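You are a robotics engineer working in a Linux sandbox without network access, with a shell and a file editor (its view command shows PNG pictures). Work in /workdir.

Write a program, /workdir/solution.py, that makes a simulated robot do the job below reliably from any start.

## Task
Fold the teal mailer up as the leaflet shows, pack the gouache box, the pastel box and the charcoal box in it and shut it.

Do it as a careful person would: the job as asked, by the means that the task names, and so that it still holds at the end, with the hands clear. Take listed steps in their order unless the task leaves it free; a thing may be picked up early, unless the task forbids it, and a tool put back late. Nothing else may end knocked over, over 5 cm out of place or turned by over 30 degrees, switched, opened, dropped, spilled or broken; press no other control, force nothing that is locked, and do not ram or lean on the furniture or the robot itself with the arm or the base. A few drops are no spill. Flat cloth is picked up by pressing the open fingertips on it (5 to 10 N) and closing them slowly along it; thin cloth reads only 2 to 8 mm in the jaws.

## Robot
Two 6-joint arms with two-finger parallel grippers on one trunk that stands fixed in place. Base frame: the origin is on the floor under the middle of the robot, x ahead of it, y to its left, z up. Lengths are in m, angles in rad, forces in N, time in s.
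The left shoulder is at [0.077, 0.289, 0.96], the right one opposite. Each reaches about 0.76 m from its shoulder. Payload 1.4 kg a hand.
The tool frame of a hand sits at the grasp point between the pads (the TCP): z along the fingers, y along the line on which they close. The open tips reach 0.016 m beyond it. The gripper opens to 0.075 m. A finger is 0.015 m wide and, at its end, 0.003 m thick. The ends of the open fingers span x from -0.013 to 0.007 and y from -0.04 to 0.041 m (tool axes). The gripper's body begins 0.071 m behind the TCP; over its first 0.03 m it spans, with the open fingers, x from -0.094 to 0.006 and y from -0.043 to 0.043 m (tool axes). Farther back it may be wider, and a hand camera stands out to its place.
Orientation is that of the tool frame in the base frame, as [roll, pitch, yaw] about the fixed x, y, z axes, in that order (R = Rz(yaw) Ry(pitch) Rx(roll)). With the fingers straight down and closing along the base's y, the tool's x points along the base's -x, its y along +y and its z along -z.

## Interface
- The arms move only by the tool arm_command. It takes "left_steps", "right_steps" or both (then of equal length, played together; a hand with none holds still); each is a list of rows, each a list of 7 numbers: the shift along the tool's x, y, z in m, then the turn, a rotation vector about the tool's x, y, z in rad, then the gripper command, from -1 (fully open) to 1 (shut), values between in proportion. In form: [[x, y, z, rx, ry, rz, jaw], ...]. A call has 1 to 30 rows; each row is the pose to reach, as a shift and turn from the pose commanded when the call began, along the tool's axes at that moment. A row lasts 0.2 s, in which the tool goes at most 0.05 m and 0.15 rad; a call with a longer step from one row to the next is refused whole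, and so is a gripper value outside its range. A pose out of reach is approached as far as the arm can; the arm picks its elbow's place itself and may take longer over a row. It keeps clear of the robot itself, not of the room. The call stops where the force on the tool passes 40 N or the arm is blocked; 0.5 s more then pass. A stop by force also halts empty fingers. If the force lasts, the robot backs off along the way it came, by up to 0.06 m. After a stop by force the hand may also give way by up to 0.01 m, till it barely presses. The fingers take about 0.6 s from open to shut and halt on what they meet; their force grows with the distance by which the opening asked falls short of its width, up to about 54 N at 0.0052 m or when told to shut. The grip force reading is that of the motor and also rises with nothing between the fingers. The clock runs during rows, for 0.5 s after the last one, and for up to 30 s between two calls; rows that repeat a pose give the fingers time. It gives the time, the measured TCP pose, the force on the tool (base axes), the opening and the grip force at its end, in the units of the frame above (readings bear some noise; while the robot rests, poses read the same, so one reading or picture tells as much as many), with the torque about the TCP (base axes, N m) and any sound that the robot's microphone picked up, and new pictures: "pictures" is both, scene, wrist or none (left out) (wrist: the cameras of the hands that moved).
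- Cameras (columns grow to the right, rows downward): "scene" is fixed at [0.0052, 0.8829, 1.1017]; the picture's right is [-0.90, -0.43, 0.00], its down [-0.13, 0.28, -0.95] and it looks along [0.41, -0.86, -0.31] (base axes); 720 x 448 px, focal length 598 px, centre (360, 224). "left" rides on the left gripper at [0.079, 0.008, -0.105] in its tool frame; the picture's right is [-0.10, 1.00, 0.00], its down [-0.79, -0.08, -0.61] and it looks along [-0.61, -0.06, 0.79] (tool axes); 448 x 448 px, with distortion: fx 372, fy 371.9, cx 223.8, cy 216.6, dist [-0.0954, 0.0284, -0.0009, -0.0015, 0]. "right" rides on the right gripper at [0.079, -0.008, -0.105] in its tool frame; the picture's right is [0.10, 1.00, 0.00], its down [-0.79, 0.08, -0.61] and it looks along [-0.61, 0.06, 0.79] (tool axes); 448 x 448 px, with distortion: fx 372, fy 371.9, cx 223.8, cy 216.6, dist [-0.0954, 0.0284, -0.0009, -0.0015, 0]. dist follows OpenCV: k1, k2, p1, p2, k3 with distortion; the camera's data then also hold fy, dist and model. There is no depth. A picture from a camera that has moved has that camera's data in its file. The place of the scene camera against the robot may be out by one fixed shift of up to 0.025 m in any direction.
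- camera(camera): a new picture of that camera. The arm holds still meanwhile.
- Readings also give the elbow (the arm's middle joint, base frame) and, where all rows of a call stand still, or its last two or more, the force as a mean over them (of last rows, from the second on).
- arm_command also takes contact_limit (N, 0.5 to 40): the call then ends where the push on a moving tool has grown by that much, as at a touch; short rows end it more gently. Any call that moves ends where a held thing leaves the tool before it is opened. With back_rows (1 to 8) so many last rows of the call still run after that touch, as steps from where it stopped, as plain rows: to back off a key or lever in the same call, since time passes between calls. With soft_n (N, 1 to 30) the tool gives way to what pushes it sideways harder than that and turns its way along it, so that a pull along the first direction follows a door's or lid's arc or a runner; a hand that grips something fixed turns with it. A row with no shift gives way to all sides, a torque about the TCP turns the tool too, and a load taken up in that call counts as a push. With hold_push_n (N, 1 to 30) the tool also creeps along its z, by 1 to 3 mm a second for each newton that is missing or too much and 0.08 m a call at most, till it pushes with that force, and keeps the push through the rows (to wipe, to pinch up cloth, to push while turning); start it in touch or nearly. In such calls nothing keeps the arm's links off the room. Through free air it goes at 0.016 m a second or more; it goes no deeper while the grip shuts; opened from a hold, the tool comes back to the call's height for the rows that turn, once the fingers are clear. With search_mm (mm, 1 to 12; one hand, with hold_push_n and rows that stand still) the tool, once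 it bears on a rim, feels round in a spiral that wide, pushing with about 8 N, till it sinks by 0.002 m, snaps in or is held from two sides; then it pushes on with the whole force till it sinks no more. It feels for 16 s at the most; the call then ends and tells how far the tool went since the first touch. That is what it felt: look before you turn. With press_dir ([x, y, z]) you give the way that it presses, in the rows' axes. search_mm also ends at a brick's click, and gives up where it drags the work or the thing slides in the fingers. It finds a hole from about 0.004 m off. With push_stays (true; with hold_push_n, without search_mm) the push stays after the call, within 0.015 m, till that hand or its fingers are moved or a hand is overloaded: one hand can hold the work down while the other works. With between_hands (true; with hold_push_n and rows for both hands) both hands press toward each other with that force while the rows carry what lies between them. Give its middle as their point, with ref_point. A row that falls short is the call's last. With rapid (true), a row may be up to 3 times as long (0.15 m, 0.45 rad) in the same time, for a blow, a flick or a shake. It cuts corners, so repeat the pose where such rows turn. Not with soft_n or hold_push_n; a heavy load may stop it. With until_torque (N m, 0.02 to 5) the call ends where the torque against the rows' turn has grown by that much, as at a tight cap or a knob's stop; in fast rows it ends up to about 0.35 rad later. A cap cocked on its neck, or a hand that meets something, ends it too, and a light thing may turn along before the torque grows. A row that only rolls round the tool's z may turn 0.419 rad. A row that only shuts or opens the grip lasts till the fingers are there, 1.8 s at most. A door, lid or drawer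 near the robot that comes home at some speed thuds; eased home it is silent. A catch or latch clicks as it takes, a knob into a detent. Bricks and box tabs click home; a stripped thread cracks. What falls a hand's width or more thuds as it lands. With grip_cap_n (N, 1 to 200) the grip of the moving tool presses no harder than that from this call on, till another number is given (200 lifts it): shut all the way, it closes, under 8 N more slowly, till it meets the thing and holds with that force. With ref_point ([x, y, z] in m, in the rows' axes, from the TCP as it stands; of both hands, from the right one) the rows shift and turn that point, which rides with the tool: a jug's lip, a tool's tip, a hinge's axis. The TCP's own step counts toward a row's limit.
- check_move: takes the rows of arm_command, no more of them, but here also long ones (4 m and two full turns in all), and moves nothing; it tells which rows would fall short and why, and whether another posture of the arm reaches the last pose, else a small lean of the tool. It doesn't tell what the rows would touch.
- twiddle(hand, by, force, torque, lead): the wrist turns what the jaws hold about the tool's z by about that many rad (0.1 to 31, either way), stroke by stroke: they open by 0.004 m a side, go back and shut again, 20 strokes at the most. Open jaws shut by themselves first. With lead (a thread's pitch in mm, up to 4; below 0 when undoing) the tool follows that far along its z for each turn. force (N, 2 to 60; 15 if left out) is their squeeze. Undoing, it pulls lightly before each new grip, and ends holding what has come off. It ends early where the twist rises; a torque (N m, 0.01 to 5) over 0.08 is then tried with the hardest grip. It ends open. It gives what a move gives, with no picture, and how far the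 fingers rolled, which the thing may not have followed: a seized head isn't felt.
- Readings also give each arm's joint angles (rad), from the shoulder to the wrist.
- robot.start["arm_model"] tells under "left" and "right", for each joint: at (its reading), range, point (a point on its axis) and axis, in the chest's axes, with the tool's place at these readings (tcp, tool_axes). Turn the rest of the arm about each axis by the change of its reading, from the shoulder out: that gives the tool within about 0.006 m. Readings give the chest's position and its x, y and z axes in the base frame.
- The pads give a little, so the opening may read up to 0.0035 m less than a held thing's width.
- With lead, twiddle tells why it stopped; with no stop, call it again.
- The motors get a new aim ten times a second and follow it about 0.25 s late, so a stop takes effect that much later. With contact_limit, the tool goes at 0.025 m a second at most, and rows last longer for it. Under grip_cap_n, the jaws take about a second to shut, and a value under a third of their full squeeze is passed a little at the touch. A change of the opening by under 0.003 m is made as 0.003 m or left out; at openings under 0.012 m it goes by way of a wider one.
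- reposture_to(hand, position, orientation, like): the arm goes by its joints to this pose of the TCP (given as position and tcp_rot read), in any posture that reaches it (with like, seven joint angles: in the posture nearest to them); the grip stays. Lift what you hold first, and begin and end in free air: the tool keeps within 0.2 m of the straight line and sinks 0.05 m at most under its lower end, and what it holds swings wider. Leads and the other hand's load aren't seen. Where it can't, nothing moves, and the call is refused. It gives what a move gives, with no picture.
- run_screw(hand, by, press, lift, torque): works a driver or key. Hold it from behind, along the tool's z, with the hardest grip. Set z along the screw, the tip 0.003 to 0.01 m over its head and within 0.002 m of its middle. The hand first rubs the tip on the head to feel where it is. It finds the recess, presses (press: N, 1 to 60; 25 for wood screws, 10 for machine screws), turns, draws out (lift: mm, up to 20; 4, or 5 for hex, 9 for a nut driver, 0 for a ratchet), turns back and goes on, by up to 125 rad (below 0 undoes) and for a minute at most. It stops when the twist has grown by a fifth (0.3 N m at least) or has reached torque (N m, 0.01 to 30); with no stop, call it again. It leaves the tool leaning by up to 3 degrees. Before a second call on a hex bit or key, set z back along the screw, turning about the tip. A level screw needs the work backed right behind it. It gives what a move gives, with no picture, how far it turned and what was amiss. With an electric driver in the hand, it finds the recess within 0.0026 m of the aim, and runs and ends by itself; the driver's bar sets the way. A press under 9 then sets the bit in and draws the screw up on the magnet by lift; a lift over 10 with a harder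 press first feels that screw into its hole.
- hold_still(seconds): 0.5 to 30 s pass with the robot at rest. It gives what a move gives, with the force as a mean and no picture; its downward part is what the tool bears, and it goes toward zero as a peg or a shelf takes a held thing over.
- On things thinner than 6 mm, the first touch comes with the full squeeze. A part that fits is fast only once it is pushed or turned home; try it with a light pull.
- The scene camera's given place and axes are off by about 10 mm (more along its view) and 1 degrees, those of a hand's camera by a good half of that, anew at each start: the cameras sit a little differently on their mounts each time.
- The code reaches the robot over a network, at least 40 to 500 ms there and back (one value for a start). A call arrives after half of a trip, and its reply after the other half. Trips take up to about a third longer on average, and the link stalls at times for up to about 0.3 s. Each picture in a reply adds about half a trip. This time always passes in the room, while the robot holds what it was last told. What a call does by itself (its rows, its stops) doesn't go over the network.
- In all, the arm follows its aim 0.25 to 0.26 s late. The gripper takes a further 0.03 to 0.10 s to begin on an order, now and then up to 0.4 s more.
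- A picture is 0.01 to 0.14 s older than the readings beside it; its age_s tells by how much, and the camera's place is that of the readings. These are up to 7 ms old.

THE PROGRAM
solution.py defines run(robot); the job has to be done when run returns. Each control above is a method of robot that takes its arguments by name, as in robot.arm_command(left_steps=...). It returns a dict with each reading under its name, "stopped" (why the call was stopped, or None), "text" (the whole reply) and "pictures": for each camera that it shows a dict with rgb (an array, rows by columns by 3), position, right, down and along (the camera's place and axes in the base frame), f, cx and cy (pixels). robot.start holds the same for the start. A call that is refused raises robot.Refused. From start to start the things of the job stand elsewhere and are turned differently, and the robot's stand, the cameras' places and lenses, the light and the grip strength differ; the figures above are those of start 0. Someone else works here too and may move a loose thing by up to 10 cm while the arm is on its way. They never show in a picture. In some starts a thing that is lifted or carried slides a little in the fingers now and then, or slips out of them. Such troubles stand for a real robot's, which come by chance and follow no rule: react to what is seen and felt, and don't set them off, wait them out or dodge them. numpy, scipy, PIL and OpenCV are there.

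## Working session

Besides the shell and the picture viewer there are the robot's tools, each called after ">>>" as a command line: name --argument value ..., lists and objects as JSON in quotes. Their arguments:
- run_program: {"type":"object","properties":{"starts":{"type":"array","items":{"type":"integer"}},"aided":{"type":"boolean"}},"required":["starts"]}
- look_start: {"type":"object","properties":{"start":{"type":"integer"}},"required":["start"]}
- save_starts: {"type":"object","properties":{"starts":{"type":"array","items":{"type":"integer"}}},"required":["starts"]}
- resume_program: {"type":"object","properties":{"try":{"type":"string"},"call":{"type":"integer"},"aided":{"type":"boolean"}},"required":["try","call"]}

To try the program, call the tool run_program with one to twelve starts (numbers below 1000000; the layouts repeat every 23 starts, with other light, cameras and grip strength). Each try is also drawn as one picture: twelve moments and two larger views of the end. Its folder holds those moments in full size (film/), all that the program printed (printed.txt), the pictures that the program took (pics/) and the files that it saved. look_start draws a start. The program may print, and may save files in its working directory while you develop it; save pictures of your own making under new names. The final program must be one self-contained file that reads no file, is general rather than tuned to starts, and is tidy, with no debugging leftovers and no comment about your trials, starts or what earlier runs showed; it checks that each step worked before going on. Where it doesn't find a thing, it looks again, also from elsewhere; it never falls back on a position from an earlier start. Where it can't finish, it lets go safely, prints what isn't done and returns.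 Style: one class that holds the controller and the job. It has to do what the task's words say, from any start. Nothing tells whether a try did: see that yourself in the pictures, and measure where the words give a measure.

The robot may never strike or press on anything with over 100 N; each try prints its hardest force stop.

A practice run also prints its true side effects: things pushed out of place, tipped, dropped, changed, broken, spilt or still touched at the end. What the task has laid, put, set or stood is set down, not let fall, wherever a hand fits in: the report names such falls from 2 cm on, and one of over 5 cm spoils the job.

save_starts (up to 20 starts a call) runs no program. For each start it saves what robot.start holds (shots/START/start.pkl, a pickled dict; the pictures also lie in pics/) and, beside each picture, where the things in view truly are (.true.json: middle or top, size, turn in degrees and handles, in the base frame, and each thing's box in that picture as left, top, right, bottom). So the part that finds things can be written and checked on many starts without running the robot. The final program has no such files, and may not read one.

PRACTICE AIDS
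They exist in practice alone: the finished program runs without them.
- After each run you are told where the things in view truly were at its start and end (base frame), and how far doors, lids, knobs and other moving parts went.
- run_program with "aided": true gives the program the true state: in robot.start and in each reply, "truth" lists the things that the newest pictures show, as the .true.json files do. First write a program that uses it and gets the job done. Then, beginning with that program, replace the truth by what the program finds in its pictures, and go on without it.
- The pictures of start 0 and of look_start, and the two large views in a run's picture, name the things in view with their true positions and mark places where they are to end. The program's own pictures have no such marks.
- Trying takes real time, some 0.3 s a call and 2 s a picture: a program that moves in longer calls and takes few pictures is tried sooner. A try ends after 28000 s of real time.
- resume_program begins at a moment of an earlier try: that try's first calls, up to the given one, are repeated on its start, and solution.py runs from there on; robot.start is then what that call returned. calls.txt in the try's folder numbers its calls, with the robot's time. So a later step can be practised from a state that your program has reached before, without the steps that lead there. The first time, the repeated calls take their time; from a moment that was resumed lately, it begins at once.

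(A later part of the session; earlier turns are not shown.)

View /workdir/runs/094_start999/film.png

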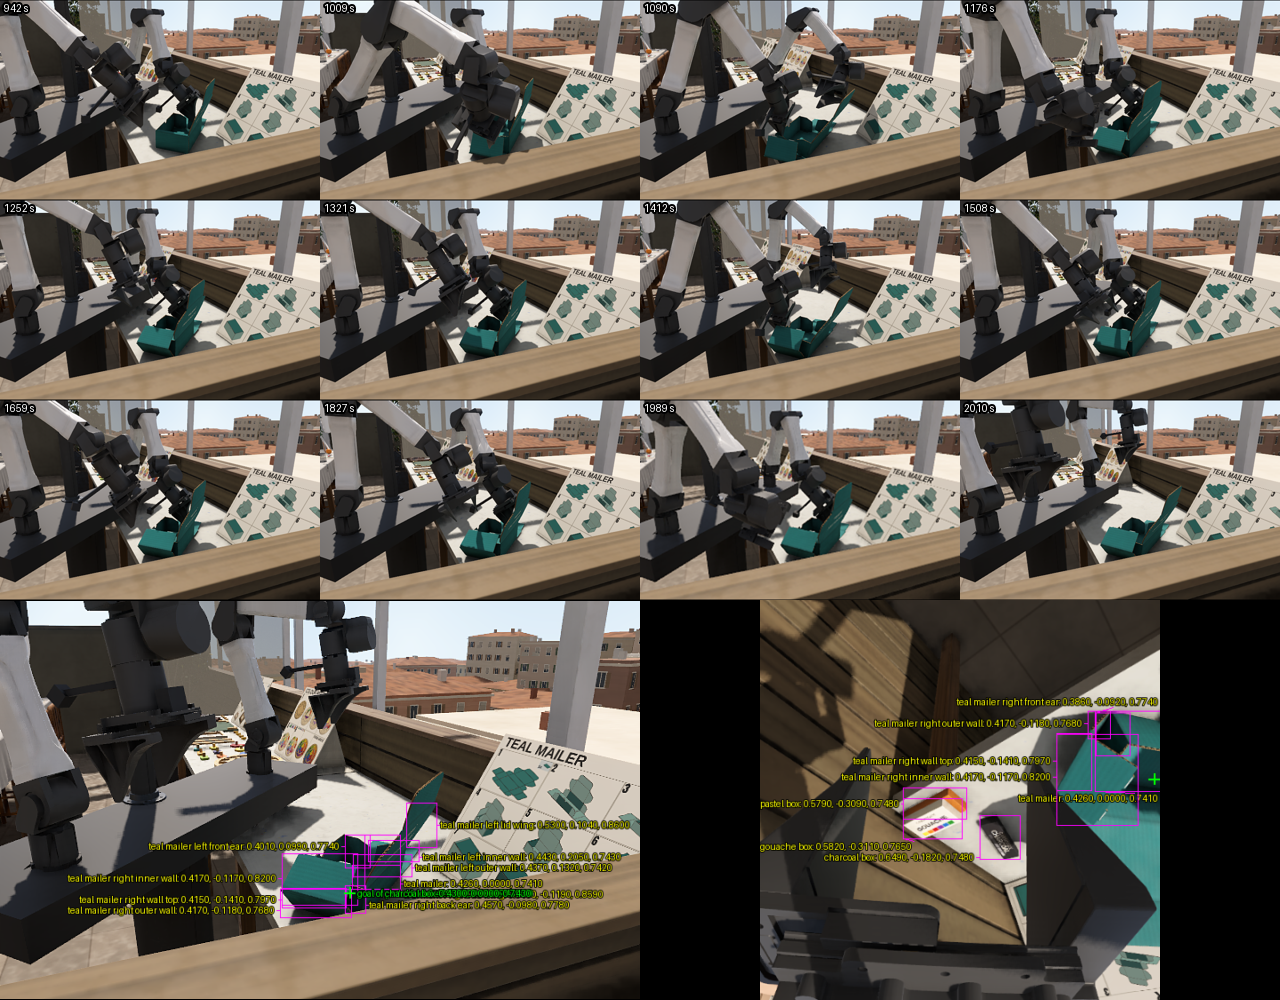

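```bash
cd /workdir && cat fin/70_fold.py fin/80_job.py
```

```text
    # ------------------------------------------------------------ folding

    def at(self, side, *keys):
        """Keys for a side of the mailer, in the base frame."""
        return [moved(k, *self.mailer()) for k in for_side(side, keys)]

    def in_mailer(self, k):
        origin, axes = self.mailer()
        return moved(k, -origin @ axes, axes.T)

    def take_hold(self, side, name):
        """Holds the mailer with one hand, and puts it where the hand on the other side can work on it."""
        hand, (k, wall) = OTHER[side], HOLDS[name]
        if self.holds.get(hand) == name:
            return
        self.let_go(hand)
        if self.holds.get(side, "").startswith("front") and wall == "front":
            self.let_go(side)
        if side not in self.holds:
            self.park(side)
        _, crease, axis, _, _ = PANELS[wall]
        leaning = swung(k, crease / MM, axis * (self.angle(wall) - 90 if wall != "base" else 0))
        wide = opened(leaning, 30 if name in ("front rim", "side wall") else 40)
        self.travel(hand, *self.at(side, shifted(wide, 0, -40 * (wall == "back"), 100 - wide.tip[2] / MM)))
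        if not self.holds:
            self.glance(hand)
        self.move(hand, *self.at(side, wide), hold=1, exact=True)
        self.move(hand, *self.at(side, leaning), hold=2, grip_cap_n=200)
        self.holds[hand] = name
        if not 0.3 < self.width(hand) / k.width < 2:
            raise RuntimeError(f"the {hand} hand has no hold on the {name}")
        if wall == "back":
            k = swung(k, crease / MM, axis * 4)
            self.move(hand, *self.at(side, k), speed=0.04)
        self.move(hand, *self.at(side, bearing_down(k, 15 if wall == "back" else 9)), speed=0.04)
        if wall != "base":
            self.expect({wall: 90}, 4)

    def let_go(self, hand):
        if self.holds.pop(hand, None):
            if self.aim[hand].force.any():
                self.move(hand, self.where(hand))
            k = opened(self.where(hand), 34)
            self.move(hand, k, hold=1, grip_cap_n=200)
            self.move(hand, k._replace(tip=k.tip * (1, 1, 0) + (TABLE_Z + 0.105) * UP))
            self.doubt(0.002, 1, 1)

    def make_room(self, stage, side, hold):
        """Carries the mailer to a better place, if it lies badly for a stage."""
        for _ in range(5):
            if not self.has_room(stage):
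                grips = [(side, hold), (OTHER[side], hold)] + [(hand, "front middle") for hand in HANDS if not self.packed]
                free, grip = max(grips, key=lambda way: min(self.room_for_hold(*way), 0.012))
                self.take_hold(free, grip)
                self.let_go(free)
                self.carry(OTHER[free], self.places[stage], 2 if self.packed else 12)

    def get_ready(self, stage, side, hold):
        self.make_room(stage, side, hold)
        self.take_hold(side, hold)

    def hands_off(self):
        if self.holds:
            for hand in HANDS:
                self.let_go(hand)
            self.park("left")
            self.look("right")

    def room_for_hold(self, side, name):
        k = HOLDS[name][0]
        if name == "side wall" and side == "right" and "left outer" not in self.fixed:
            return -1
        return min(self.room_for_arm(OTHER[side], k)[1] for k in self.at(side, bearing_down(k, 9), opened(shifted(k, 0, 0, 60), 40)))

    def bend(self, side, path, dwell=4.0):
        """Goes along a path with the fingers of one hand, and gives the crease time to take its set."""
        self.travel(side, *self.at(side, path.come[0]))
        self.move(side, *self.at(side, *path.come[1:]), speed=0.08)
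        self.trace(side, self.at(side, *path.sweep))
        self.wait(dwell)
        self.move(side, *self.at(side, *path.leave))
        self.doubt(0.003, 1.5, 1)

    def pinch_up(self, name):
        """Lifts the edge of the flat front wall or tuck off the table, so that a finger gets under it."""
        hand, span, spots = ("right", 67, (-45, -25, 25, 45)) if name == "front" else ("left", 65, (0, -25, 25, -45, 45))

        def room_at(u):
            keys = self.at("right", *pinch_keys(name, u))
            return min(0.012, self.on_table(keys[0].tip) - 0.045, *(self.room_for_arm(hand, k)[1] for k in keys))

        def go(*steps, **options):
            self.move(hand, *self.at("right", *(crease_pinch(name, spot, *step) for step in steps)), **options)

        spot = max(spots, key=room_at)
        self.park(OTHER[hand])
        self.travel(hand, *self.at("right", crease_pinch(name, spot, 40, -2.8, 75, 3)))
        self.glance(hand)
        go((10, -2.8, 75, 3), hold=1, exact=True)
        self.land(hand, *self.at("right", crease_pinch(name, spot, 3, -2.8, 75, 3, 8)))
        go((3, -2.8, span + 1, 0, 8), hold=1)
        go((3, -1.5, span, 0, 24))
        go((3, -1.5, span, 0, 24, True), hold=1, grip_cap_n=18)
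        width = self.width(hand) / MM
        if width > span - 8:
            go(*((3, roll, width, 0, 24, True) for roll in (10, 20, 32)), spin=0.4)
        roll = 32 if width > span - 8 else 0
        go((3, roll, 75, 1, 10), hold=1, grip_cap_n=200)
        go((15, roll, 75, 1), (50, 0, 75))
        self.doubt(0.003, 1.5)
        self.expect({name: 10}, 8)
        self.look(hand)

    def plough(self, hand, path):
        """Slides a finger under a flap whose edge has been lifted."""
        come = self.at("right", *path.come)
        self.travel(hand, come[0])
        self.move(hand, come[1])
        self.move(hand, come[2], speed=0.03, hold=1, exact=True)
        self.move(hand, come[3], speed=0.04)

    def raise_walls(self):
        """One hand ploughs the front wall over and holds it down, while the other does the same with the back wall."""
        front, back = front_wall_path(), back_wall_path()
        self.park("right")
        self.travel("left", *self.at("right", base_hold(50)))
        self.glance("left")
        self.move("left", *self.at("right", base_hold(12)))
        self.land("left", *self.at("right", base_hold(3, 20)))
        with self.bringing({"front": 120}, 45):
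            self.plough("right", front)
            self.trace("right", self.at("right", *front.sweep))
            self.move("left", *self.at("right", shifted(base_hold(20), 0, 25, 0), shifted(base_hold(50), 0, 65, 0)))
        self.doubt(0.004, 2)
        self.expect(both_sides("front ear", angle=-10), 5.5)
        with self.bringing({"front": 84}, 12):
            self.look("left")
            if self.angle("front") > 100:
                self.raise_back_wall(back)
            self.move("right", *self.at("right", *front.leave), speed=0.1)
        if self.angle("back") < 30:
            self.expect({"front": 60}, 30)
        self.doubt(0.004, 2)
        self.look("right")

    def raise_back_wall(self, path):
        with self.bringing({"back": 65}, 30):
            self.plough("left", path)
            self.move("left", *self.at("right", *path.come[4:]), speed=0.055)
            self.trace("left", self.at("right", *path.sweep[:5]))
            self.move("right", self.aim["right"]._replace(R=self.mailer()[1] @ hand_axes(0, 0, 73)))
            self.trace("left", self.at("right", *path.sweep[5:]))
            self.wait(5)
            self.move("left", *self.at("right", *path.leave), speed=0.1)
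        self.expect({"lid": 0, "tuck": self.angle("tuck")}, 8)

    def ear_in(self, name, slack=0):
        return self.angle(name) > EAR_IN[min(self.bends[name], 2)] - slack

    def fold_ears(self, side):
        self.get_ready(f"{side} ears", side, "front wall")
        paths = {f"{side} back ear": back_ear_path(self.angle("back")), f"{side} front ear": front_ear_path()}
        for name, path in paths.items():
            if not self.ear_in(name):
                with self.bringing({name: 80}, 25):
                    self.bend(side, path)
                self.bends[name] += 1
                self.expect({"back": self.angle("back")}, 8)
        self.look(side)

    def lean_lid(self):
        with self.bringing({"lid": -18}, 10):
            self.bend("right", lid_lean_path(), 3)
        self.look("right")

    def fold_side(self, side):
        """The holding hand tips the mailer, so that the other gets under the flap and rolls it into a double wall."""
        walls, ears = ([f"{side} {name}" for name in names] for names in (SIDE_WALL, ("front ear", "back ear")))
        holder, path = OTHER[side], side_path(curled=sum(map(self.angle, walls)) > 55)
        self.locked.discard(side)
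        self.presses[side] = 0
        before = self.where(holder).tip
        held, = for_side(side, [self.in_mailer(self.aim[holder])])
        self.travel(side, *self.at(side, path.come[0]))
        self.move(side, *self.at(side, shifted(path.come[1], 0, 0, 10)))
        self.move(side, *self.at(side, path.come[1]), speed=0.025, exact=True)
        if self.angle(walls[0]) < 30:
            self.move(holder, *self.at(side, shifted(swung(held, (-98, 0, 0), (0, -6, 0)), 0, 0, 1)), speed=0.06)
        self.move(side, *self.at(side, *path.come[2:]), speed=0.06)
        self.move(holder, *self.at(side, bearing_down(swung(held, held.tip / MM, (0, 3, 0)), 18)), speed=0.05)
        self.x[PLACE[:2]] += (self.where(holder).tip - before)[:2]
        with self.bringing(dict.fromkeys(walls, 75), 22):
            self.trace(side, self.at(side, *path.sweep[:-6]))
            eased, = for_side(side, [self.in_mailer(self.where(holder))])
            if side == "right":  # pressed down, the back wall leans in far enough to catch the top of the side wall
                eased = swung(eased, PANELS["back"][1] / MM, (-3, 0, 0))
            self.move(holder, *self.at(side, eased), speed=0.05)
            self.trace(side, self.at(side, *path.sweep[-6:]))
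            self.wipe_down(side)
        self.doubt(0.006, 4, 1)
        self.expect(dict.fromkeys(ears, 86), 7)
        if side in self.locked:
            self.expect(dict.fromkeys(walls + ears, 89), 4)
        self.look(side)
        if self.angle(walls[0]) < 25:  # an ear that stands out may pin the wall down: the ears are to be bent again
            self.expect(dict.fromkeys(ears, 68), 12)

    def grip_lightly(self, hand, k):
        """The jaws stick under small changes of their force, so a light grip is reached by way of the hardest."""
        for _ in range(3):
            self.move(hand, k, hold=7, grip_cap_n=200)
            self.move(hand, k, hold=2, grip_cap_n=6)
            if self.reply[hand + "_grasp_force"] < 15:
                return

    def wipe_down(self, side):
        """Squeezes the double wall, and strokes its inner wall down with a light grip, till the tabs click home."""
        for z in (15, 22, 15):
            self.move(side, *self.at(side, astride_side(z, 16, 93)), speed=0.03, grip_cap_n=200)
            self.grip_lightly(side, *self.at(side, astride_side(z, 10, grip=True)))
            strokes = [pressing(astride_side(z, 10, grip=True), newtons) for z, newtons in ((z - 2, 4), (10, 7), (7, 9))]
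            self.move(side, *self.at(side, *strokes), speed=0.008, hold=2)
            self.move(side, *self.at(side, astride_side(10, 10, grip=True)))
            self.move(side, *self.at(side, astride_side(10, 16, 93)), hold=1, grip_cap_n=200)
            if side in self.locked:
                break
        self.move(side, *self.at(side, astride_side(20, 30), astride_side(100, 30)))

    def wipe_again(self, side):
        self.travel(side, *self.at(side, astride_side(100, 40, 90)))
        self.move(side, *self.at(side, astride_side(75, 40, 90)), exact=True)
        self.move(side, *self.at(side, astride_side(18, 36, 88)), speed=0.05)
        self.wipe_down(side)

    def press_side(self, side):
        """Presses on the top of the double wall till its tabs are fully home."""
        self.travel(side, *self.at(side, on_side(100)))
        self.move(side, *self.at(side, on_side(76)), exact=True)
        self.move(side, *self.at(side, on_side(70, 4), on_side(70, 18)), speed=0.03, hold=3)
        self.move(side, *self.at(side, on_side(100)))
        self.presses[side] += 1
        self.doubt(0.003, 1.5, 1)
        degrees, spread = (90, 3) if side in self.locked else (70, 25)
        self.expect({f"{side} {name}": degrees for name in SIDE_WALL}, spread)
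        self.look(side)

    def fold_wing(self, side):
        self.get_ready(f"{side} wing", side, "front rim")
        with self.bringing({f"{side} wing": 78}, 28):
            self.bend(side, wing_path(self.angle("lid")))
        self.expect({"lid": self.angle("lid")}, 8)
        self.look(side)

    def fold_tuck(self):
        self.get_ready("tuck", "right", "front rim")
        come, sweep, leave = (self.at("right", *part) for part in tuck_path(self.angle("lid"), self.angle("tuck")))
        self.travel("right", come[0])
        self.move("right", come[1], exact=True)
        with self.bringing({"lid": -3}, 12), self.bringing({"tuck": 55}, 22):
            self.move("right", *come[2:4], speed=0.04)
            self.move("right", come[4], hold=2, grip_cap_n=200)
            self.move("right", *sweep, speed=0.06, spin=0.4)
            self.wait(4)
            self.move("right", *leave[:4], speed=0.06)
            self.wait(2)
            self.move("right", leave[4], speed=0.06)
            self.move("right", leave[5], hold=1)
            self.move("right", leave[6])
        self.doubt(0.003, 1.5, 1)
        self.look("right")

    def shut(self):
        if self.angle("lid") < 30:
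            self.make_room("shutting", "right", "front rim")
        self.hands_off()
        come, sweep, leave = (self.at("right", *part) for part in shutting_path(self.angle("lid"), self.angle("tuck")))
        self.travel("right", come[0])
        self.glance("right")
        with self.bringing({"lid": 75}, 20), self.bringing({"tuck": 85}, 15):
            self.move("right", come[1], speed=0.05)
            self.trace("right", sweep, speed=0.05)
            self.move("right", *leave[:-1], speed=0.05)
            self.wait(6)
            self.move("right", leave[-1])
        self.doubt(0.006, 3)
        self.look("right")
    # ------------------------------------------------------------ the job

    def release(self, hand):
        """Frees a hand that is at work; a box in it is first lowered till it rests."""
        self.let_go(hand)
        k = self.where(hand)
        while k.grip and k.width > 0.025 and k.tip[2] > TABLE_Z + 0.01 and self.aim[hand].tip[2] > k.tip[2] - 0.012:
            self.move(hand, shifted(self.aim[hand], 0, 0, -8), speed=0.04)
            k = self.where(hand)
        if k.tip[2] < TABLE_Z + 0.1:
            self.move(hand, k._replace(grip=False, width=min(k.width + 0.01, OPENING)), hold=1, grip_cap_n=200)
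            self.move(hand, shifted(self.aim[hand], *(30 * UP - 40 * k.R[:, 2])), speed=0.06)

    def withdraw(self):
        """Lets go of whatever is held, and takes both hands clear."""
        for step in (self.release, self.park, self.park):
            for hand in HANDS:
                with suppress(*TROUBLE):
                    step(hand)

    def until(self, what, done, step, tries=5):
        """Repeats a step till its result is seen; after any trouble the hands draw back and look anew."""
        self.troubles = min(self.troubles, 1)
        for _ in range(tries * (what not in self.finished)):
            try:
                if self.troubles:
                    self.withdraw()
                    self.doubt(0.01, 4, 4 * min(self.troubles, 4))
                    self.look(HANDS[self.troubles % 2])
                if not done():
                    step()
                self.troubles = 0
                if done():
                    break
            except TROUBLE as trouble:
                print(f"{what}: {trouble}")
                self.troubles += 1
                if self.troubles > 7:
                    raise
        if what not in self.finished:
            if not done():
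                raise RuntimeError(f"{what}: it does not come right")
            self.finished.append(what)

    def clear_table(self):
        if "clearing" in self.finished:
            return
        busy = swept(self.busy_points())
        try:
            self.until("clearing", lambda: not self.in_the_way(busy), lambda: self.clear_box(self.in_the_way(busy)[0], busy), 16)
        except TROUBLE:
            self.finished.append("clearing")
        self.parked = [self.block_of(name) for name in self.boxes if self.leeway_of(name, busy) > 0.004]

    def work_on_walls(self):
        if not self.has_room("walls") and self.angle("front") > 60:
            self.make_room("walls", "right", "front wall")
            self.hands_off()
        pushes = [] if self.has_room("walls") or self.angle("front") > 60 else self.plan_pushes(self.places["walls"])
        if pushes:
            self.push(*pushes[0])
        elif self.angle("front") < EDGE_UP:
            self.pinch_up("front")
        elif self.angle("tuck") + 4 * self.angle("back") < EDGE_UP:
            self.pinch_up("tuck")
        else:
            self.raise_walls()

    def ears_in(self, side, slack=0):
        return all(self.ear_in(f"{side} {end} ear", slack) for end in ("front", "back"))

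    def side_stands(self, side):
        return self.angle(f"{side} outer") > 78

    def work_on_side(self, side):
        self.side_in_work = side
        for ears in {side, "left"} if self.angle(f"{side} outer") < 25 else ():
            if not self.ears_in(ears, 6):
                return self.fold_ears(ears)
        if side == "left":
            self.get_ready("left side", "left", "side wall")
        elif self.holds.get("left") != "back ear":
            self.get_ready("right side", "left", "front wall")
            self.take_hold("right", "back ear")
        self.let_go(side)
        if self.angle("lid") > -10 and side == "right":
            return self.lean_lid()
        if not self.side_stands(side):
            self.fold_side(side)
        elif side not in self.locked:
            self.wipe_again(side)
        if self.side_stands(side):
            self.press_side(side)

    def work_on_packing(self, name):
        self.make_room("packing", "left", "side wall")
        self.hands_off()
        self.parked = []
        self.pack(name)

    def side_done(self, side):
        """A side wall is done when it stands after a press and its tabs have clicked, or after many presses."""
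        if self.side_stands(side) and self.presses[side] > (0 if side in self.locked else 4):
            self.fixed.update({f"{side} {name}": 90 for name in (*SIDE_WALL, "front ear", "back ear")})
        return f"{side} outer" in self.fixed

    def steps_of_job(self):
        """In their order: the name of each step, the check of its result, the work on it, and how often that is tried."""
        def each(what, items, done, work, tries):
            return [(f"{item} {what}", partial(done, item), partial(work, item), tries) for item in items]

        return [("front and back walls", lambda: self.angle("front") > 70 and self.angle("back") > 55, self.work_on_walls, 24),
                *each("ears", HANDS[::-1], self.ears_in, self.fold_ears, 5),
                *each("side wall", HANDS[::-1], self.side_done, self.work_on_side, 12),
                *each("box", BOXES, self.packed.__contains__, self.work_on_packing, 10),
                *each("wing", HANDS, lambda side: self.angle(f"{side} wing") > 84, self.fold_wing, 5),
                ("tuck", lambda: self.angle("tuck") > 50 and self.angle("lid") > -12, self.fold_tuck, 5),
                ("lid", lambda: self.angle("lid") > 80 and self.angle("tuck") > 78, self.shut, 5)]

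    def begin(self):
        for _ in range(3):
            try:
                return self.get_bearings()
            except TROUBLE as trouble:
                print(f"looking round: {trouble}")
        raise RuntimeError("the work is not to be made out")

    def do(self):
        try:
            if not self.places:
                self.begin()
            self.clear_table()
            for step in self.steps_of_job():
                self.until(*step)
        except TROUBLE as trouble:
            print(f"{trouble}; not done:", ", ".join(what for what, *_ in self.steps_of_job() if what not in self.finished))
        finally:
            self.withdraw()
```

```bash
cd /workdir && cat fin/40_keys.py
```

```text
# ---------------------------------------------------------------- how the hands fold
# Keys in the mailer's axes, from mm and degrees. Where there are two sides, they are those of the right one.

BENDING = 0.67  # the moment at which a crease yields, in N mm for each mm of its length
Path = namedtuple("Path", "come sweep leave")


def point_on(name, flat, angles):
    """Where a point of the flat blank is at these crease angles."""
    R, t = panel_frames(angles)[name]
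    return R @ flat + t / MM


def inward(name, angles):
    """The normal of a panel's inner face."""
    return panel_frames(angles)[name][0][:, 2]


def touching(name, flat, angles, R, newtons):
    """The key at which the shut fingers push on the outer face of a panel."""
    Q, t = panel_frames(angles)[name]
    k = key(point_on(name, (*flat, 0), angles), R, force=Q[:, 2] * newtons)
    balls, radii = (k.tip + (BALLS[:55] - TIP) @ R.T - t) @ Q, BALL_RADII[:55]
    beside = np.maximum((balls[:, :2] @ BORDERS[name][0].T - BORDERS[name][1]).max(-1), 0)
    depth = np.where(beside < radii, balls[:, 2] + np.sqrt(np.maximum(radii ** 2 - beside ** 2, 0)), -1)
    return k._replace(tip=k.tip - Q[:, 2] * depth.max())


def crease_pinch(name, u, z, roll, width, back=0, newtons=0, grip=False):
    """One fingertip behind the crease of the flat front wall or tuck, the other at its edge; rolling lifts the edge."""
    s, v = (1, -57) if name == "front" else (-1, 236)
    return key((u, v + s * back, z), hand_axes(0, 2, -s * roll), width, s, grip, -newtons * UP)


def pinch_keys(name, u):
    return [crease_pinch(name, u, 3, roll, 68, newtons=24) for roll in (-3, 32)] + [crease_pinch(name, u, 40, -3, 75)]


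def base_hold(z, newtons=0):
    return key((-25, -5, z), hand_axes(0, 0, -45), force=-newtons * UP)


def front_wall_path():
    def at(v, z, roll=55, force=(0, 0, 0)):
        return key((28, v, z), hand_axes(0, 0, roll), force=force)

    sweep = [at(-109, 18, force=2 * inward("front", {"front": 25})), at(-99, 33, force=3 * inward("front", {"front": 40}))]
    for a in range(55, 161, 15):
        newtons = BENDING * 190 / 52 + a / 40
        sweep.append(at(*point_on("front", (0, -111, -1.5), {"front": a})[1:], force=newtons * inward("front", {"front": a})))
    return Path([at(-145, 45), at(-145, 12), at(-145, 4), at(-116, 5)], sweep,
                [at(-30, 45, 65), at(-62, 58), at(-110, 62), at(-130, 90)])


def back_wall_path():
    def at(v, z, roll=-55, width=0, force=(0, 0, 0)):
        return key((np.interp(v, (118, 268), (0, -40)), v, z), hand_axes(0, 0, roll), width, -1, force=force)

    def on_wall(a, v=114, width=0, newtons=0):
        return at(*point_on("back", (0, v, -1.5), {"back": a})[1:], -55, width, newtons * inward("back", {"back": a}))

    come = [at(315, 60, -42), at(315, 12, -45), at(315, 5, -50), at(291, 6, -50),
            at(272, 46, -52), at(268, 48, width=45), at(118, 48, width=45)]
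    sweep = [on_wall(a, v, width, BENDING * 190 / (v - 59) + more) for a, v, width, more in (
        (48, 120, 45, 1.5), (60, 116, 45, 1.5), (75, 114, 45, 1.5), (90, 114, 45, 1.5), (105, 114, 20, 1.5),
        (120, 114, 0, 1.5), (134, 114, 0, 1.5), (146, 114, 0, 2.5), (153, 114, 0, 3.5), (156, 114, 0, 4.5))]
    return Path(come, sweep, [*map(on_wall, (140, 125, 110, 90, 70)), at(130, 60), at(190, 60)])


def back_ear_path(back):
    sweep = [touching("right back ear", (132, 92), {"back": back + give, "right back ear": a},
                      hand_axes(90, lean, roll), (a > 0) * BENDING * 62 / 40)
             for a, give, lean, roll in ((-15, -3, 30, 50), (15, 3, 30, 50), (40, 8, 32, 48), (65, 8, 35, 45),
                                         (88, 3, 38, 40), (108, -3, 42, 33), (128, -8, 42, 24), (146, -12, 38, 15),
                                         (160, -17, 34, 8))]
    return Path([shifted(sweep[0], 45, 5, 25), sweep[0]], sweep[1:],
                [shifted(sweep[6], 0, -5, 0), shifted(sweep[5], 0, -10, 5), shifted(sweep[4], 10, -15, 15),
                 shifted(sweep[3], 50, -35, 60)])


def front_ear_path():
    sweep = [touching("right front ear", (130, -94), {"front": 90, "right front ear": a}, hand_axes(90, 18, 20),
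                      min(max(a / 16, 0), 1) * BENDING * 62 / 38) for a in (-35, 5, 35, 60, 85, 105, 130, 155)]
    return Path([shifted(sweep[0], 20, 0, 60), sweep[0]], sweep[1:],
                [*(shifted(k, 0, 0, 0) for k in sweep[6:3:-1]), shifted(sweep[3], 10, 5, 0), shifted(sweep[3], 40, 0, 70)])


def lid_lean_path():
    """Bends the lid back, so that the side walls pass its wings."""
    def at(a, off=0, newtons=0):
        angles = {"back": 91, "lid": a, "tuck": 8}
        return key(point_on("tuck", (-15, 268, 3 + off), angles), hand_axes(90, 45, 28), force=-newtons * inward("lid", angles))

    return Path([at(0, 40), at(0)], [at(-15, 0, 1.5), at(-33, 0, 2)], [at(-20), at(0, 40)])


def side_path(curled=False):
    """Raises the outer wall, and rolls the inner wall over it with the second finger; ends low astride both."""
    sweep = []
    for outer, top, inner, u, width, lean, roll in (
            (20, 5, 5, 214, 0, 8, 55), (35, 8, 8, 214, 25, 8, 52), (50, 8, 8, 214, 45, 10, 50), (70, 8, 8, 214, 45, 14, 50),
            (88, 12, 10, 214, 45, 18, 48), (90, 20, 8, 196, 40, 19, 47), (90, 40, 6, 193, 40, 20, 46), (90, 65, 6, 193, 44, 22, 42),
            (90, 90, 8, 194, 46, 22, 33), (90, 100, 22, 200, 46, 22, 20), (90, 97, 43, 208, 44, 22, 10),
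            (90, 97, 60, 214, 36, 22, 3)):
        angles = {"right outer": outer, "right top": top, "right inner": inner}
        force = inward("right inner", angles) * min(top / 16, 1) * BENDING * 111 / (u - 168)
        sweep.append(key(point_on("right inner", (u, -5, -1.5), angles), hand_axes(90, lean, roll), width, 1, force=force))
    sweep += [astride_side(22, 35, 84), astride_side(13, 37, 83)]
    if curled:  # the flap is bent already, so the outer finger has to get under the outer wall
        keys = [key((u, -5, z), hand_axes(90, lean, roll), 48, -1, force=newtons * unit((-1, 0, 0.5)))
                for u, z, lean, roll, newtons in ((250, 45, 8, 55, 0), (250, 10, 8, 55, 0), (200, 11, 8, 55, 0), (162, 13, 8, 55, 0),
                                                  (146, 27, 12, 52, 1), (130, 43, 16, 50, 2), (116, 53, 19, 48, 2))]
        return Path(keys[:4], keys[4:] + sweep[6:], [])
    return Path([key((u, -5, z), hand_axes(90, 8, 55), 0, 1) for u, z in ((262, 45), (262, 10), (228, 11), (213, 17))], sweep, [])


def astride_side(z, width, u=94.5, grip=False):
    return key((u, -5, z), hand_axes(90, 22), width, grip=grip)


def on_side(z, newtons=0):
    """The flat of the fingers across the top of the side wall."""
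    return key((82, -4, z), hand_axes(90, 26, 55), force=-newtons * UP)


def wing_path(lid):
    sweep = [touching("right wing", (133, 188), {"back": 90, "lid": lid + give, "right wing": a},
                      hand_axes(90, lean, roll), (a > 0) * BENDING * 105 / 46)
             for a, give, lean, roll in ((-22, 0, 22, 52), (15, 7, 25, 50), (45, 8, 30, 48), (75, 4, 35, 45),
                                         (100, -2, 40, 40), (122, -6, 44, 32), (142, -9, 46, 24), (160, -11, 46, 18))]
    return Path([shifted(sweep[0], 50, 0, 20), sweep[0]], sweep[1:],
                [*(shifted(k, 0, 0, 0) for k in sweep[6:3:-1]), shifted(sweep[3], 10, 0, 0), shifted(sweep[3], 50, -10, 20)])


def tuck_path(lid, tuck):
    """Takes the tuck by its faces and bends it over, then brings the lid upright."""
    def at(lid, tuck, width, back=0, z=1.5):
        Q, t = panel_frames({"back": 90, "lid": lid, "tuck": tuck})["tuck"]
        along = unit((-1, -1, 0))
        return key(Q @ ((25, 275, z) - back * along) + t / MM, Q @ np.c_[np.cross(UP, along), UP, along], width,
                   grip=width == 3)

    aside = -35 * math.sin((45 - tuck) * DEG)
    come = [at(lid, 45, 70, 45, aside), at(lid, 45, 70, 0, aside), at(lid, 42, 40, 0, aside * 2 / 3),
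            at(lid, 42, 20, 0, aside / 6), at(lid, 42, 3)]
    return Path(come, [at(lid - 2, 75, 3), at(-30, 95, 3), at(-35, 114, 3)],
                [at(-28, 90, 3), at(-15, 66, 3), at(0, 62, 3), at(14, 60, 3), at(2, 60, 3), at(2, 60, 30), at(2, 60, 30, 50)])


def shutting_path(lid, tuck):
    """One finger on the lid and one on the tuck steer the tuck behind the front wall; then the first presses it home."""
    def astride(lid, tuck, roll, width=None, effort=1.0):
        angles = {"back": 90, "lid": lid, "tuck": tuck}
        on_tuck, corner = point_on("tuck", (0, 279, -0.5), angles), point_on("lid", (0, 241, -0.5), angles)
        across, normal = Rx(-roll * DEG)[:, 1], inward("lid", angles)
        width = width or (corner - on_tuck) @ normal / (across @ normal)
        force = effort * (2.6 * inward("tuck", angles) + 1.6 * (tuck > 90) * normal)
        return key(on_tuck + across * width / 2, hand_axes(180, 42, roll), width - 1, force=force)

    def on_lid(lid, roll, width, newtons, off=0):
        angles = {"back": 90, "lid": lid}
        return key(point_on("lid", (0, 205, -0.5 - off), angles), hand_axes(180, 42, roll), width, -1,
                   force=newtons * inward("lid", angles))

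    home = [on_lid(80, 12, 50, 4), on_lid(87, 12, 50, 6), on_lid(92, 12, 50, 9), on_lid(90, 12, 50, 0, 60)]
    if lid > 62:  # the tuck is in already
        return Path([on_lid(lid, 12, 50, 0, 45), on_lid(lid, 12, 50, 0, 5)], [], home)
    steps = [step for step in ((6, 78, 15, 50, 0.5), (12, 95, 15), (22, 110, 8), (36, 112, -5), (48, 112, -16),
                               (56, 112, -24), (63, 112, -31), (71, 112, -36)) if step[0] > lid - 10]
    start = astride(lid, tuck, steps[0][2], 52, 0)
    return Path([shifted(start, 0, 0, 25), start], [astride(*step) for step in steps],
                [on_lid(72, -25, 47, 3), on_lid(74, -10, 52, 3)] + home)


def in_tray(z, width, lean=15):
    return key((0, 2, z), hand_axes(180, lean), width, grip=True)


# Where a hand holds the mailer while the other one works on its right side: the key, and the wall that bears it.
HOLDS = {
    "front wall": (key((-55, -58, 40), hand_axes(0, 30), 3, grip=True), "front"),
    "front middle": (key((-10, -58, 38), hand_axes(0, 18), 3, grip=True), "front"),
    "front rim": (key((-52, -58, 46), hand_axes(0, 45), 3, grip=True), "front"),
    "back ear": (key((-95, 25, 35), hand_axes(90, 44), 3, grip=True), "back"),
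    "side wall": (mirrored(astride_side(13, 10, grip=True)), "base"),
}


def for_side(side, keys):
    return list(keys) if side == "right" else [mirrored(k) for k in keys]


def both_sides(*names, angle=90):
    return {f"{side} {name}": angle for side in HANDS for name in names}


SIDE_WALL = ("outer", "top", "inner")
WALLS_UP = {"front": 90, "back": 80, "tuck": 14}
EARS_IN = {**WALLS_UP, "back": 90, "lid": -21, **both_sides("front ear", "back ear")}
TRAY = {**EARS_IN, **both_sides(*SIDE_WALL)}
READY = {**TRAY, "lid": 0, "tuck": 64, **both_sides("wing")}

# A stage of the job: a handy place for the mailer, its shape, and the keys that the hands go through together.
Stage = namedtuple("Stage", "place shape moves")


def stages():
    def keys(*paths):
        return [k for path in paths for k in path.come[:2] + path.sweep[::-2] + path.leave[-1:]]

    def held(side, hold, work):
        k = HOLDS[hold][0]
        return [{OTHER[side]: for_side(side, [bearing_down(k, 15)]), side: for_side(side, work)},
                {OTHER[side]: for_side(side, [opened(shifted(k, 0, 0, 60), 40)])}]

    front, back, side = front_wall_path(), back_wall_path(), side_path()
    facing, ears = (0.44, 0.06, -90 * DEG), keys(back_ear_path(78), front_ear_path())
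    sides = keys(side) + [astride_side(100, 30), on_side(70, 18)]
    return {
        "walls": Stage((0.385, 0.05, 5 * DEG), {}, [
            {"right": pinch_keys("front", -45)}, {"left": pinch_keys("tuck", 0)},
            {"left": [base_hold(3, 20)], "right": keys(front)},
            {"right": front.sweep[-1:], "left": keys(back) + back.come[2:]}, *held("right", "front wall", [])]),
        "right ears": Stage(facing, WALLS_UP, held("right", "front wall", ears)),
        "left ears": Stage(facing, WALLS_UP, held("left", "front wall", ears) + held("right", "back ear", [])),
        "right side": Stage(facing, EARS_IN, held("right", "back ear", sides + keys(lid_lean_path()))),
        "left side": Stage(facing, {**TRAY, "left outer": 0, "left top": 0, "left inner": 0}, held("left", "side wall", sides)),
        "packing": Stage(facing, TRAY, [{"right": [in_tray(7, 60), in_tray(110, 60)]}]),
        "left wing": Stage(facing, TRAY, held("left", "front rim", keys(wing_path(-21)))),
        "right wing": Stage(facing, TRAY, held("right", "front rim", keys(wing_path(-21)))),
        "tuck": Stage(facing, TRAY, held("right", "front rim", [k for part in tuck_path(-21, 14) for k in part[::2]])),
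        "shutting": Stage((0.415, 0.02, -100 * DEG), READY, [{"right": keys(shutting_path(0, 64))}]),
    }


STAGES = stages()
```

```bash
cd /workdir; cat tools/lib3.py; cat tools/cm.py; cat go2; cat mk2; cat mkfinal; cat dev/f2.py
```

```text
import os; os.environ['OMP_NUM_THREADS']='1'; os.environ['OPENBLAS_NUM_THREADS']='1'
import glob, sys, pickle, json, time
for f in sorted(glob.glob('/workdir/fin/[0-8]*.py')): pass
exec(compile(''.join(open(f).read() for f in sorted(glob.glob('/workdir/fin/[0-8]*.py'))),'fin','exec'))
np.set_printoptions(precision=3, suppress=True, linewidth=190)
def load(run): return pickle.load(open(sorted(glob.glob(f'/workdir/runs/{run}'))[-1]+'/log.pkl','rb'))
def job(x=None,P=None):
    s=pickle.load(open('/workdir/shots/0/start.pkl','rb')); c=MailerJob(SimpleNamespace(start=s))
    if x is not None: c.x,c.P=x.copy(),P.astype(float)
    return c
def view(c,d):
    v=make_view(d['hand'],d['picture'],d['p'],d['R'],d['opening'],d['other']); c.mask_arms(v); return v
def sheet(ims,cols,scale=1.,labels=None,out='/workdir/view/a.png'):
    ims=[cv2.resize(np.asarray(i).clip(0,255).astype(np.uint8),None,fx=scale,fy=scale,interpolation=cv2.INTER_AREA if scale<1 else cv2.INTER_CUBIC) for i in ims]
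    for i,l in zip(ims,labels or ()): cv2.putText(i,str(l),(3,14),0,.5,(255,0,0),2)
    ims+=[ims[0]*0]*(-len(ims)%cols)
    cv2.imwrite(out,np.vstack([np.hstack(ims[i:i+cols]) for i in range(0,len(ims),cols)])[...,::-1])
def gauge(L,c):
    """maps true points into the estimate's frame"""
    t=L['views'][0]['truth']['teal mailer']; o,A=c.mailer(); B=Rz(t['yaw']*DEG); o0=np.array([*t['centre'][:2],.74])
    return lambda p:o+A@B.T@(np.array(p)-o0), c.x[PLACE][2]-t['yaw']*DEG
def roomjob(n):
    d=pickle.load(open(f'/workdir/view/room{n}.pkl','rb')); c=job(d['x'],d['P']); c.room={k:Block(*b) for k,b in d['room']}; c.table=Block(*d['table']); c.found={k:np.array(v) for k,v in d['boxes'].items()}
    for h in HANDS: c.reply[h+'_position'],c.reply[h+'_tcp_rot']=[.25,.3*SIDE[h],1.],[math.pi,0,math.pi]; c.settle(h)
    return c
LAY=(0,1,5,9,10,11,15,16,17,18,19,21)
def view(c,d):
    pic=dict(d['picture'])
    if np.ndim(pic['rgb'])<3: pic['rgb']=cv2.imdecode(pic['rgb'],1)
    v=make_view(d['hand'],pic,d['p'],d['R'],d['opening'],d['other']); develop(v,c.white[v.hand]); c.mask_arms(v); return v
def fancy(v):
    if isinstance(v, tuple) and v and isinstance(v[0], str) and v[0][0] == '@': return globals()[v[0][1:]](*v[1:])
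    if isinstance(v, dict): return {k: fancy(x) for k, x in v.items()}
    if isinstance(v, list): return [fancy(x) for x in v]
    return v
def at_mark(L,call):
    c=job(); c.__dict__.update(fancy(pickle.loads(L['marks'][call]))); return c
import sys,glob
L=[l.split() for l in open(glob.glob(f'runs/{sys.argv[1]}')[0]+'/calls.txt') if l[0].isdigit()]
D=[l for l in L if l[3]!='check_move']
if len(sys.argv)>3:
    a,b=map(int,sys.argv[2:4]); print(' '.join(f'{n}:{D[n-1][3][:3]}{float(D[n-1][1])-float(D[n-2][1]):.1f}' for n in range(a,b)))
else: print(D[int(sys.argv[2])-1][0])
#!/bin/bash
# ./go2 TRUST "code" RUN:MARK ... : one build for several resumes; picks the mark by the robot's clock
T=$1; C=$2; shift 2; L=""
for p in "$@"; do L="$L('${p%:*}', ${p#*:}),"; echo -n "$p -> "; python3 /workdir/tools/cm.py ${p%:*} ${p#*:}; done
cat > /workdir/dev/fr.py <<EOT
def exp(c):
    now = c.robot.start['time']
    def when(run, call): return abs(pickle.loads(pickle.load(open(glob.glob(f'/workdir/runs/{run}')[0] + '/log.pkl', 'rb'))['marks'][call])['reply']['time'] - now)
    c.restore(*min([$L], key=lambda p: when(*p))); c.TRUST = $T
    ${C:-c.do()}
EOT
/workdir/mk2 dev/fr.py
#!/bin/bash
# ./mk2 dev/fN.py : final sources + dev tail + experiment
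cd /workdir; cat fin/[0-8]*.py dev/devtail.py "$@" > solution.py; python3 -m py_compile solution.py
#!/usr/bin/env python3
"""fin/*.py -> solution.py"""
import glob, re, sys
out = ''
for f in sorted(glob.glob('/workdir/fin/[0-8]*.py')):
    t = open(f).read().strip('\n')
    out += ('' if not out else '\n\n' if t.startswith('    ') else '\n\n\n') + t
out += '\n\n\ndef run(robot):\n    MailerJob(robot).do()\n'
open(sys.argv[1] if len(sys.argv) > 1 else '/workdir/solution.py', 'w').write(out)
compile(out, 'solution', 'exec')
def exp(c):
    c.do()
```

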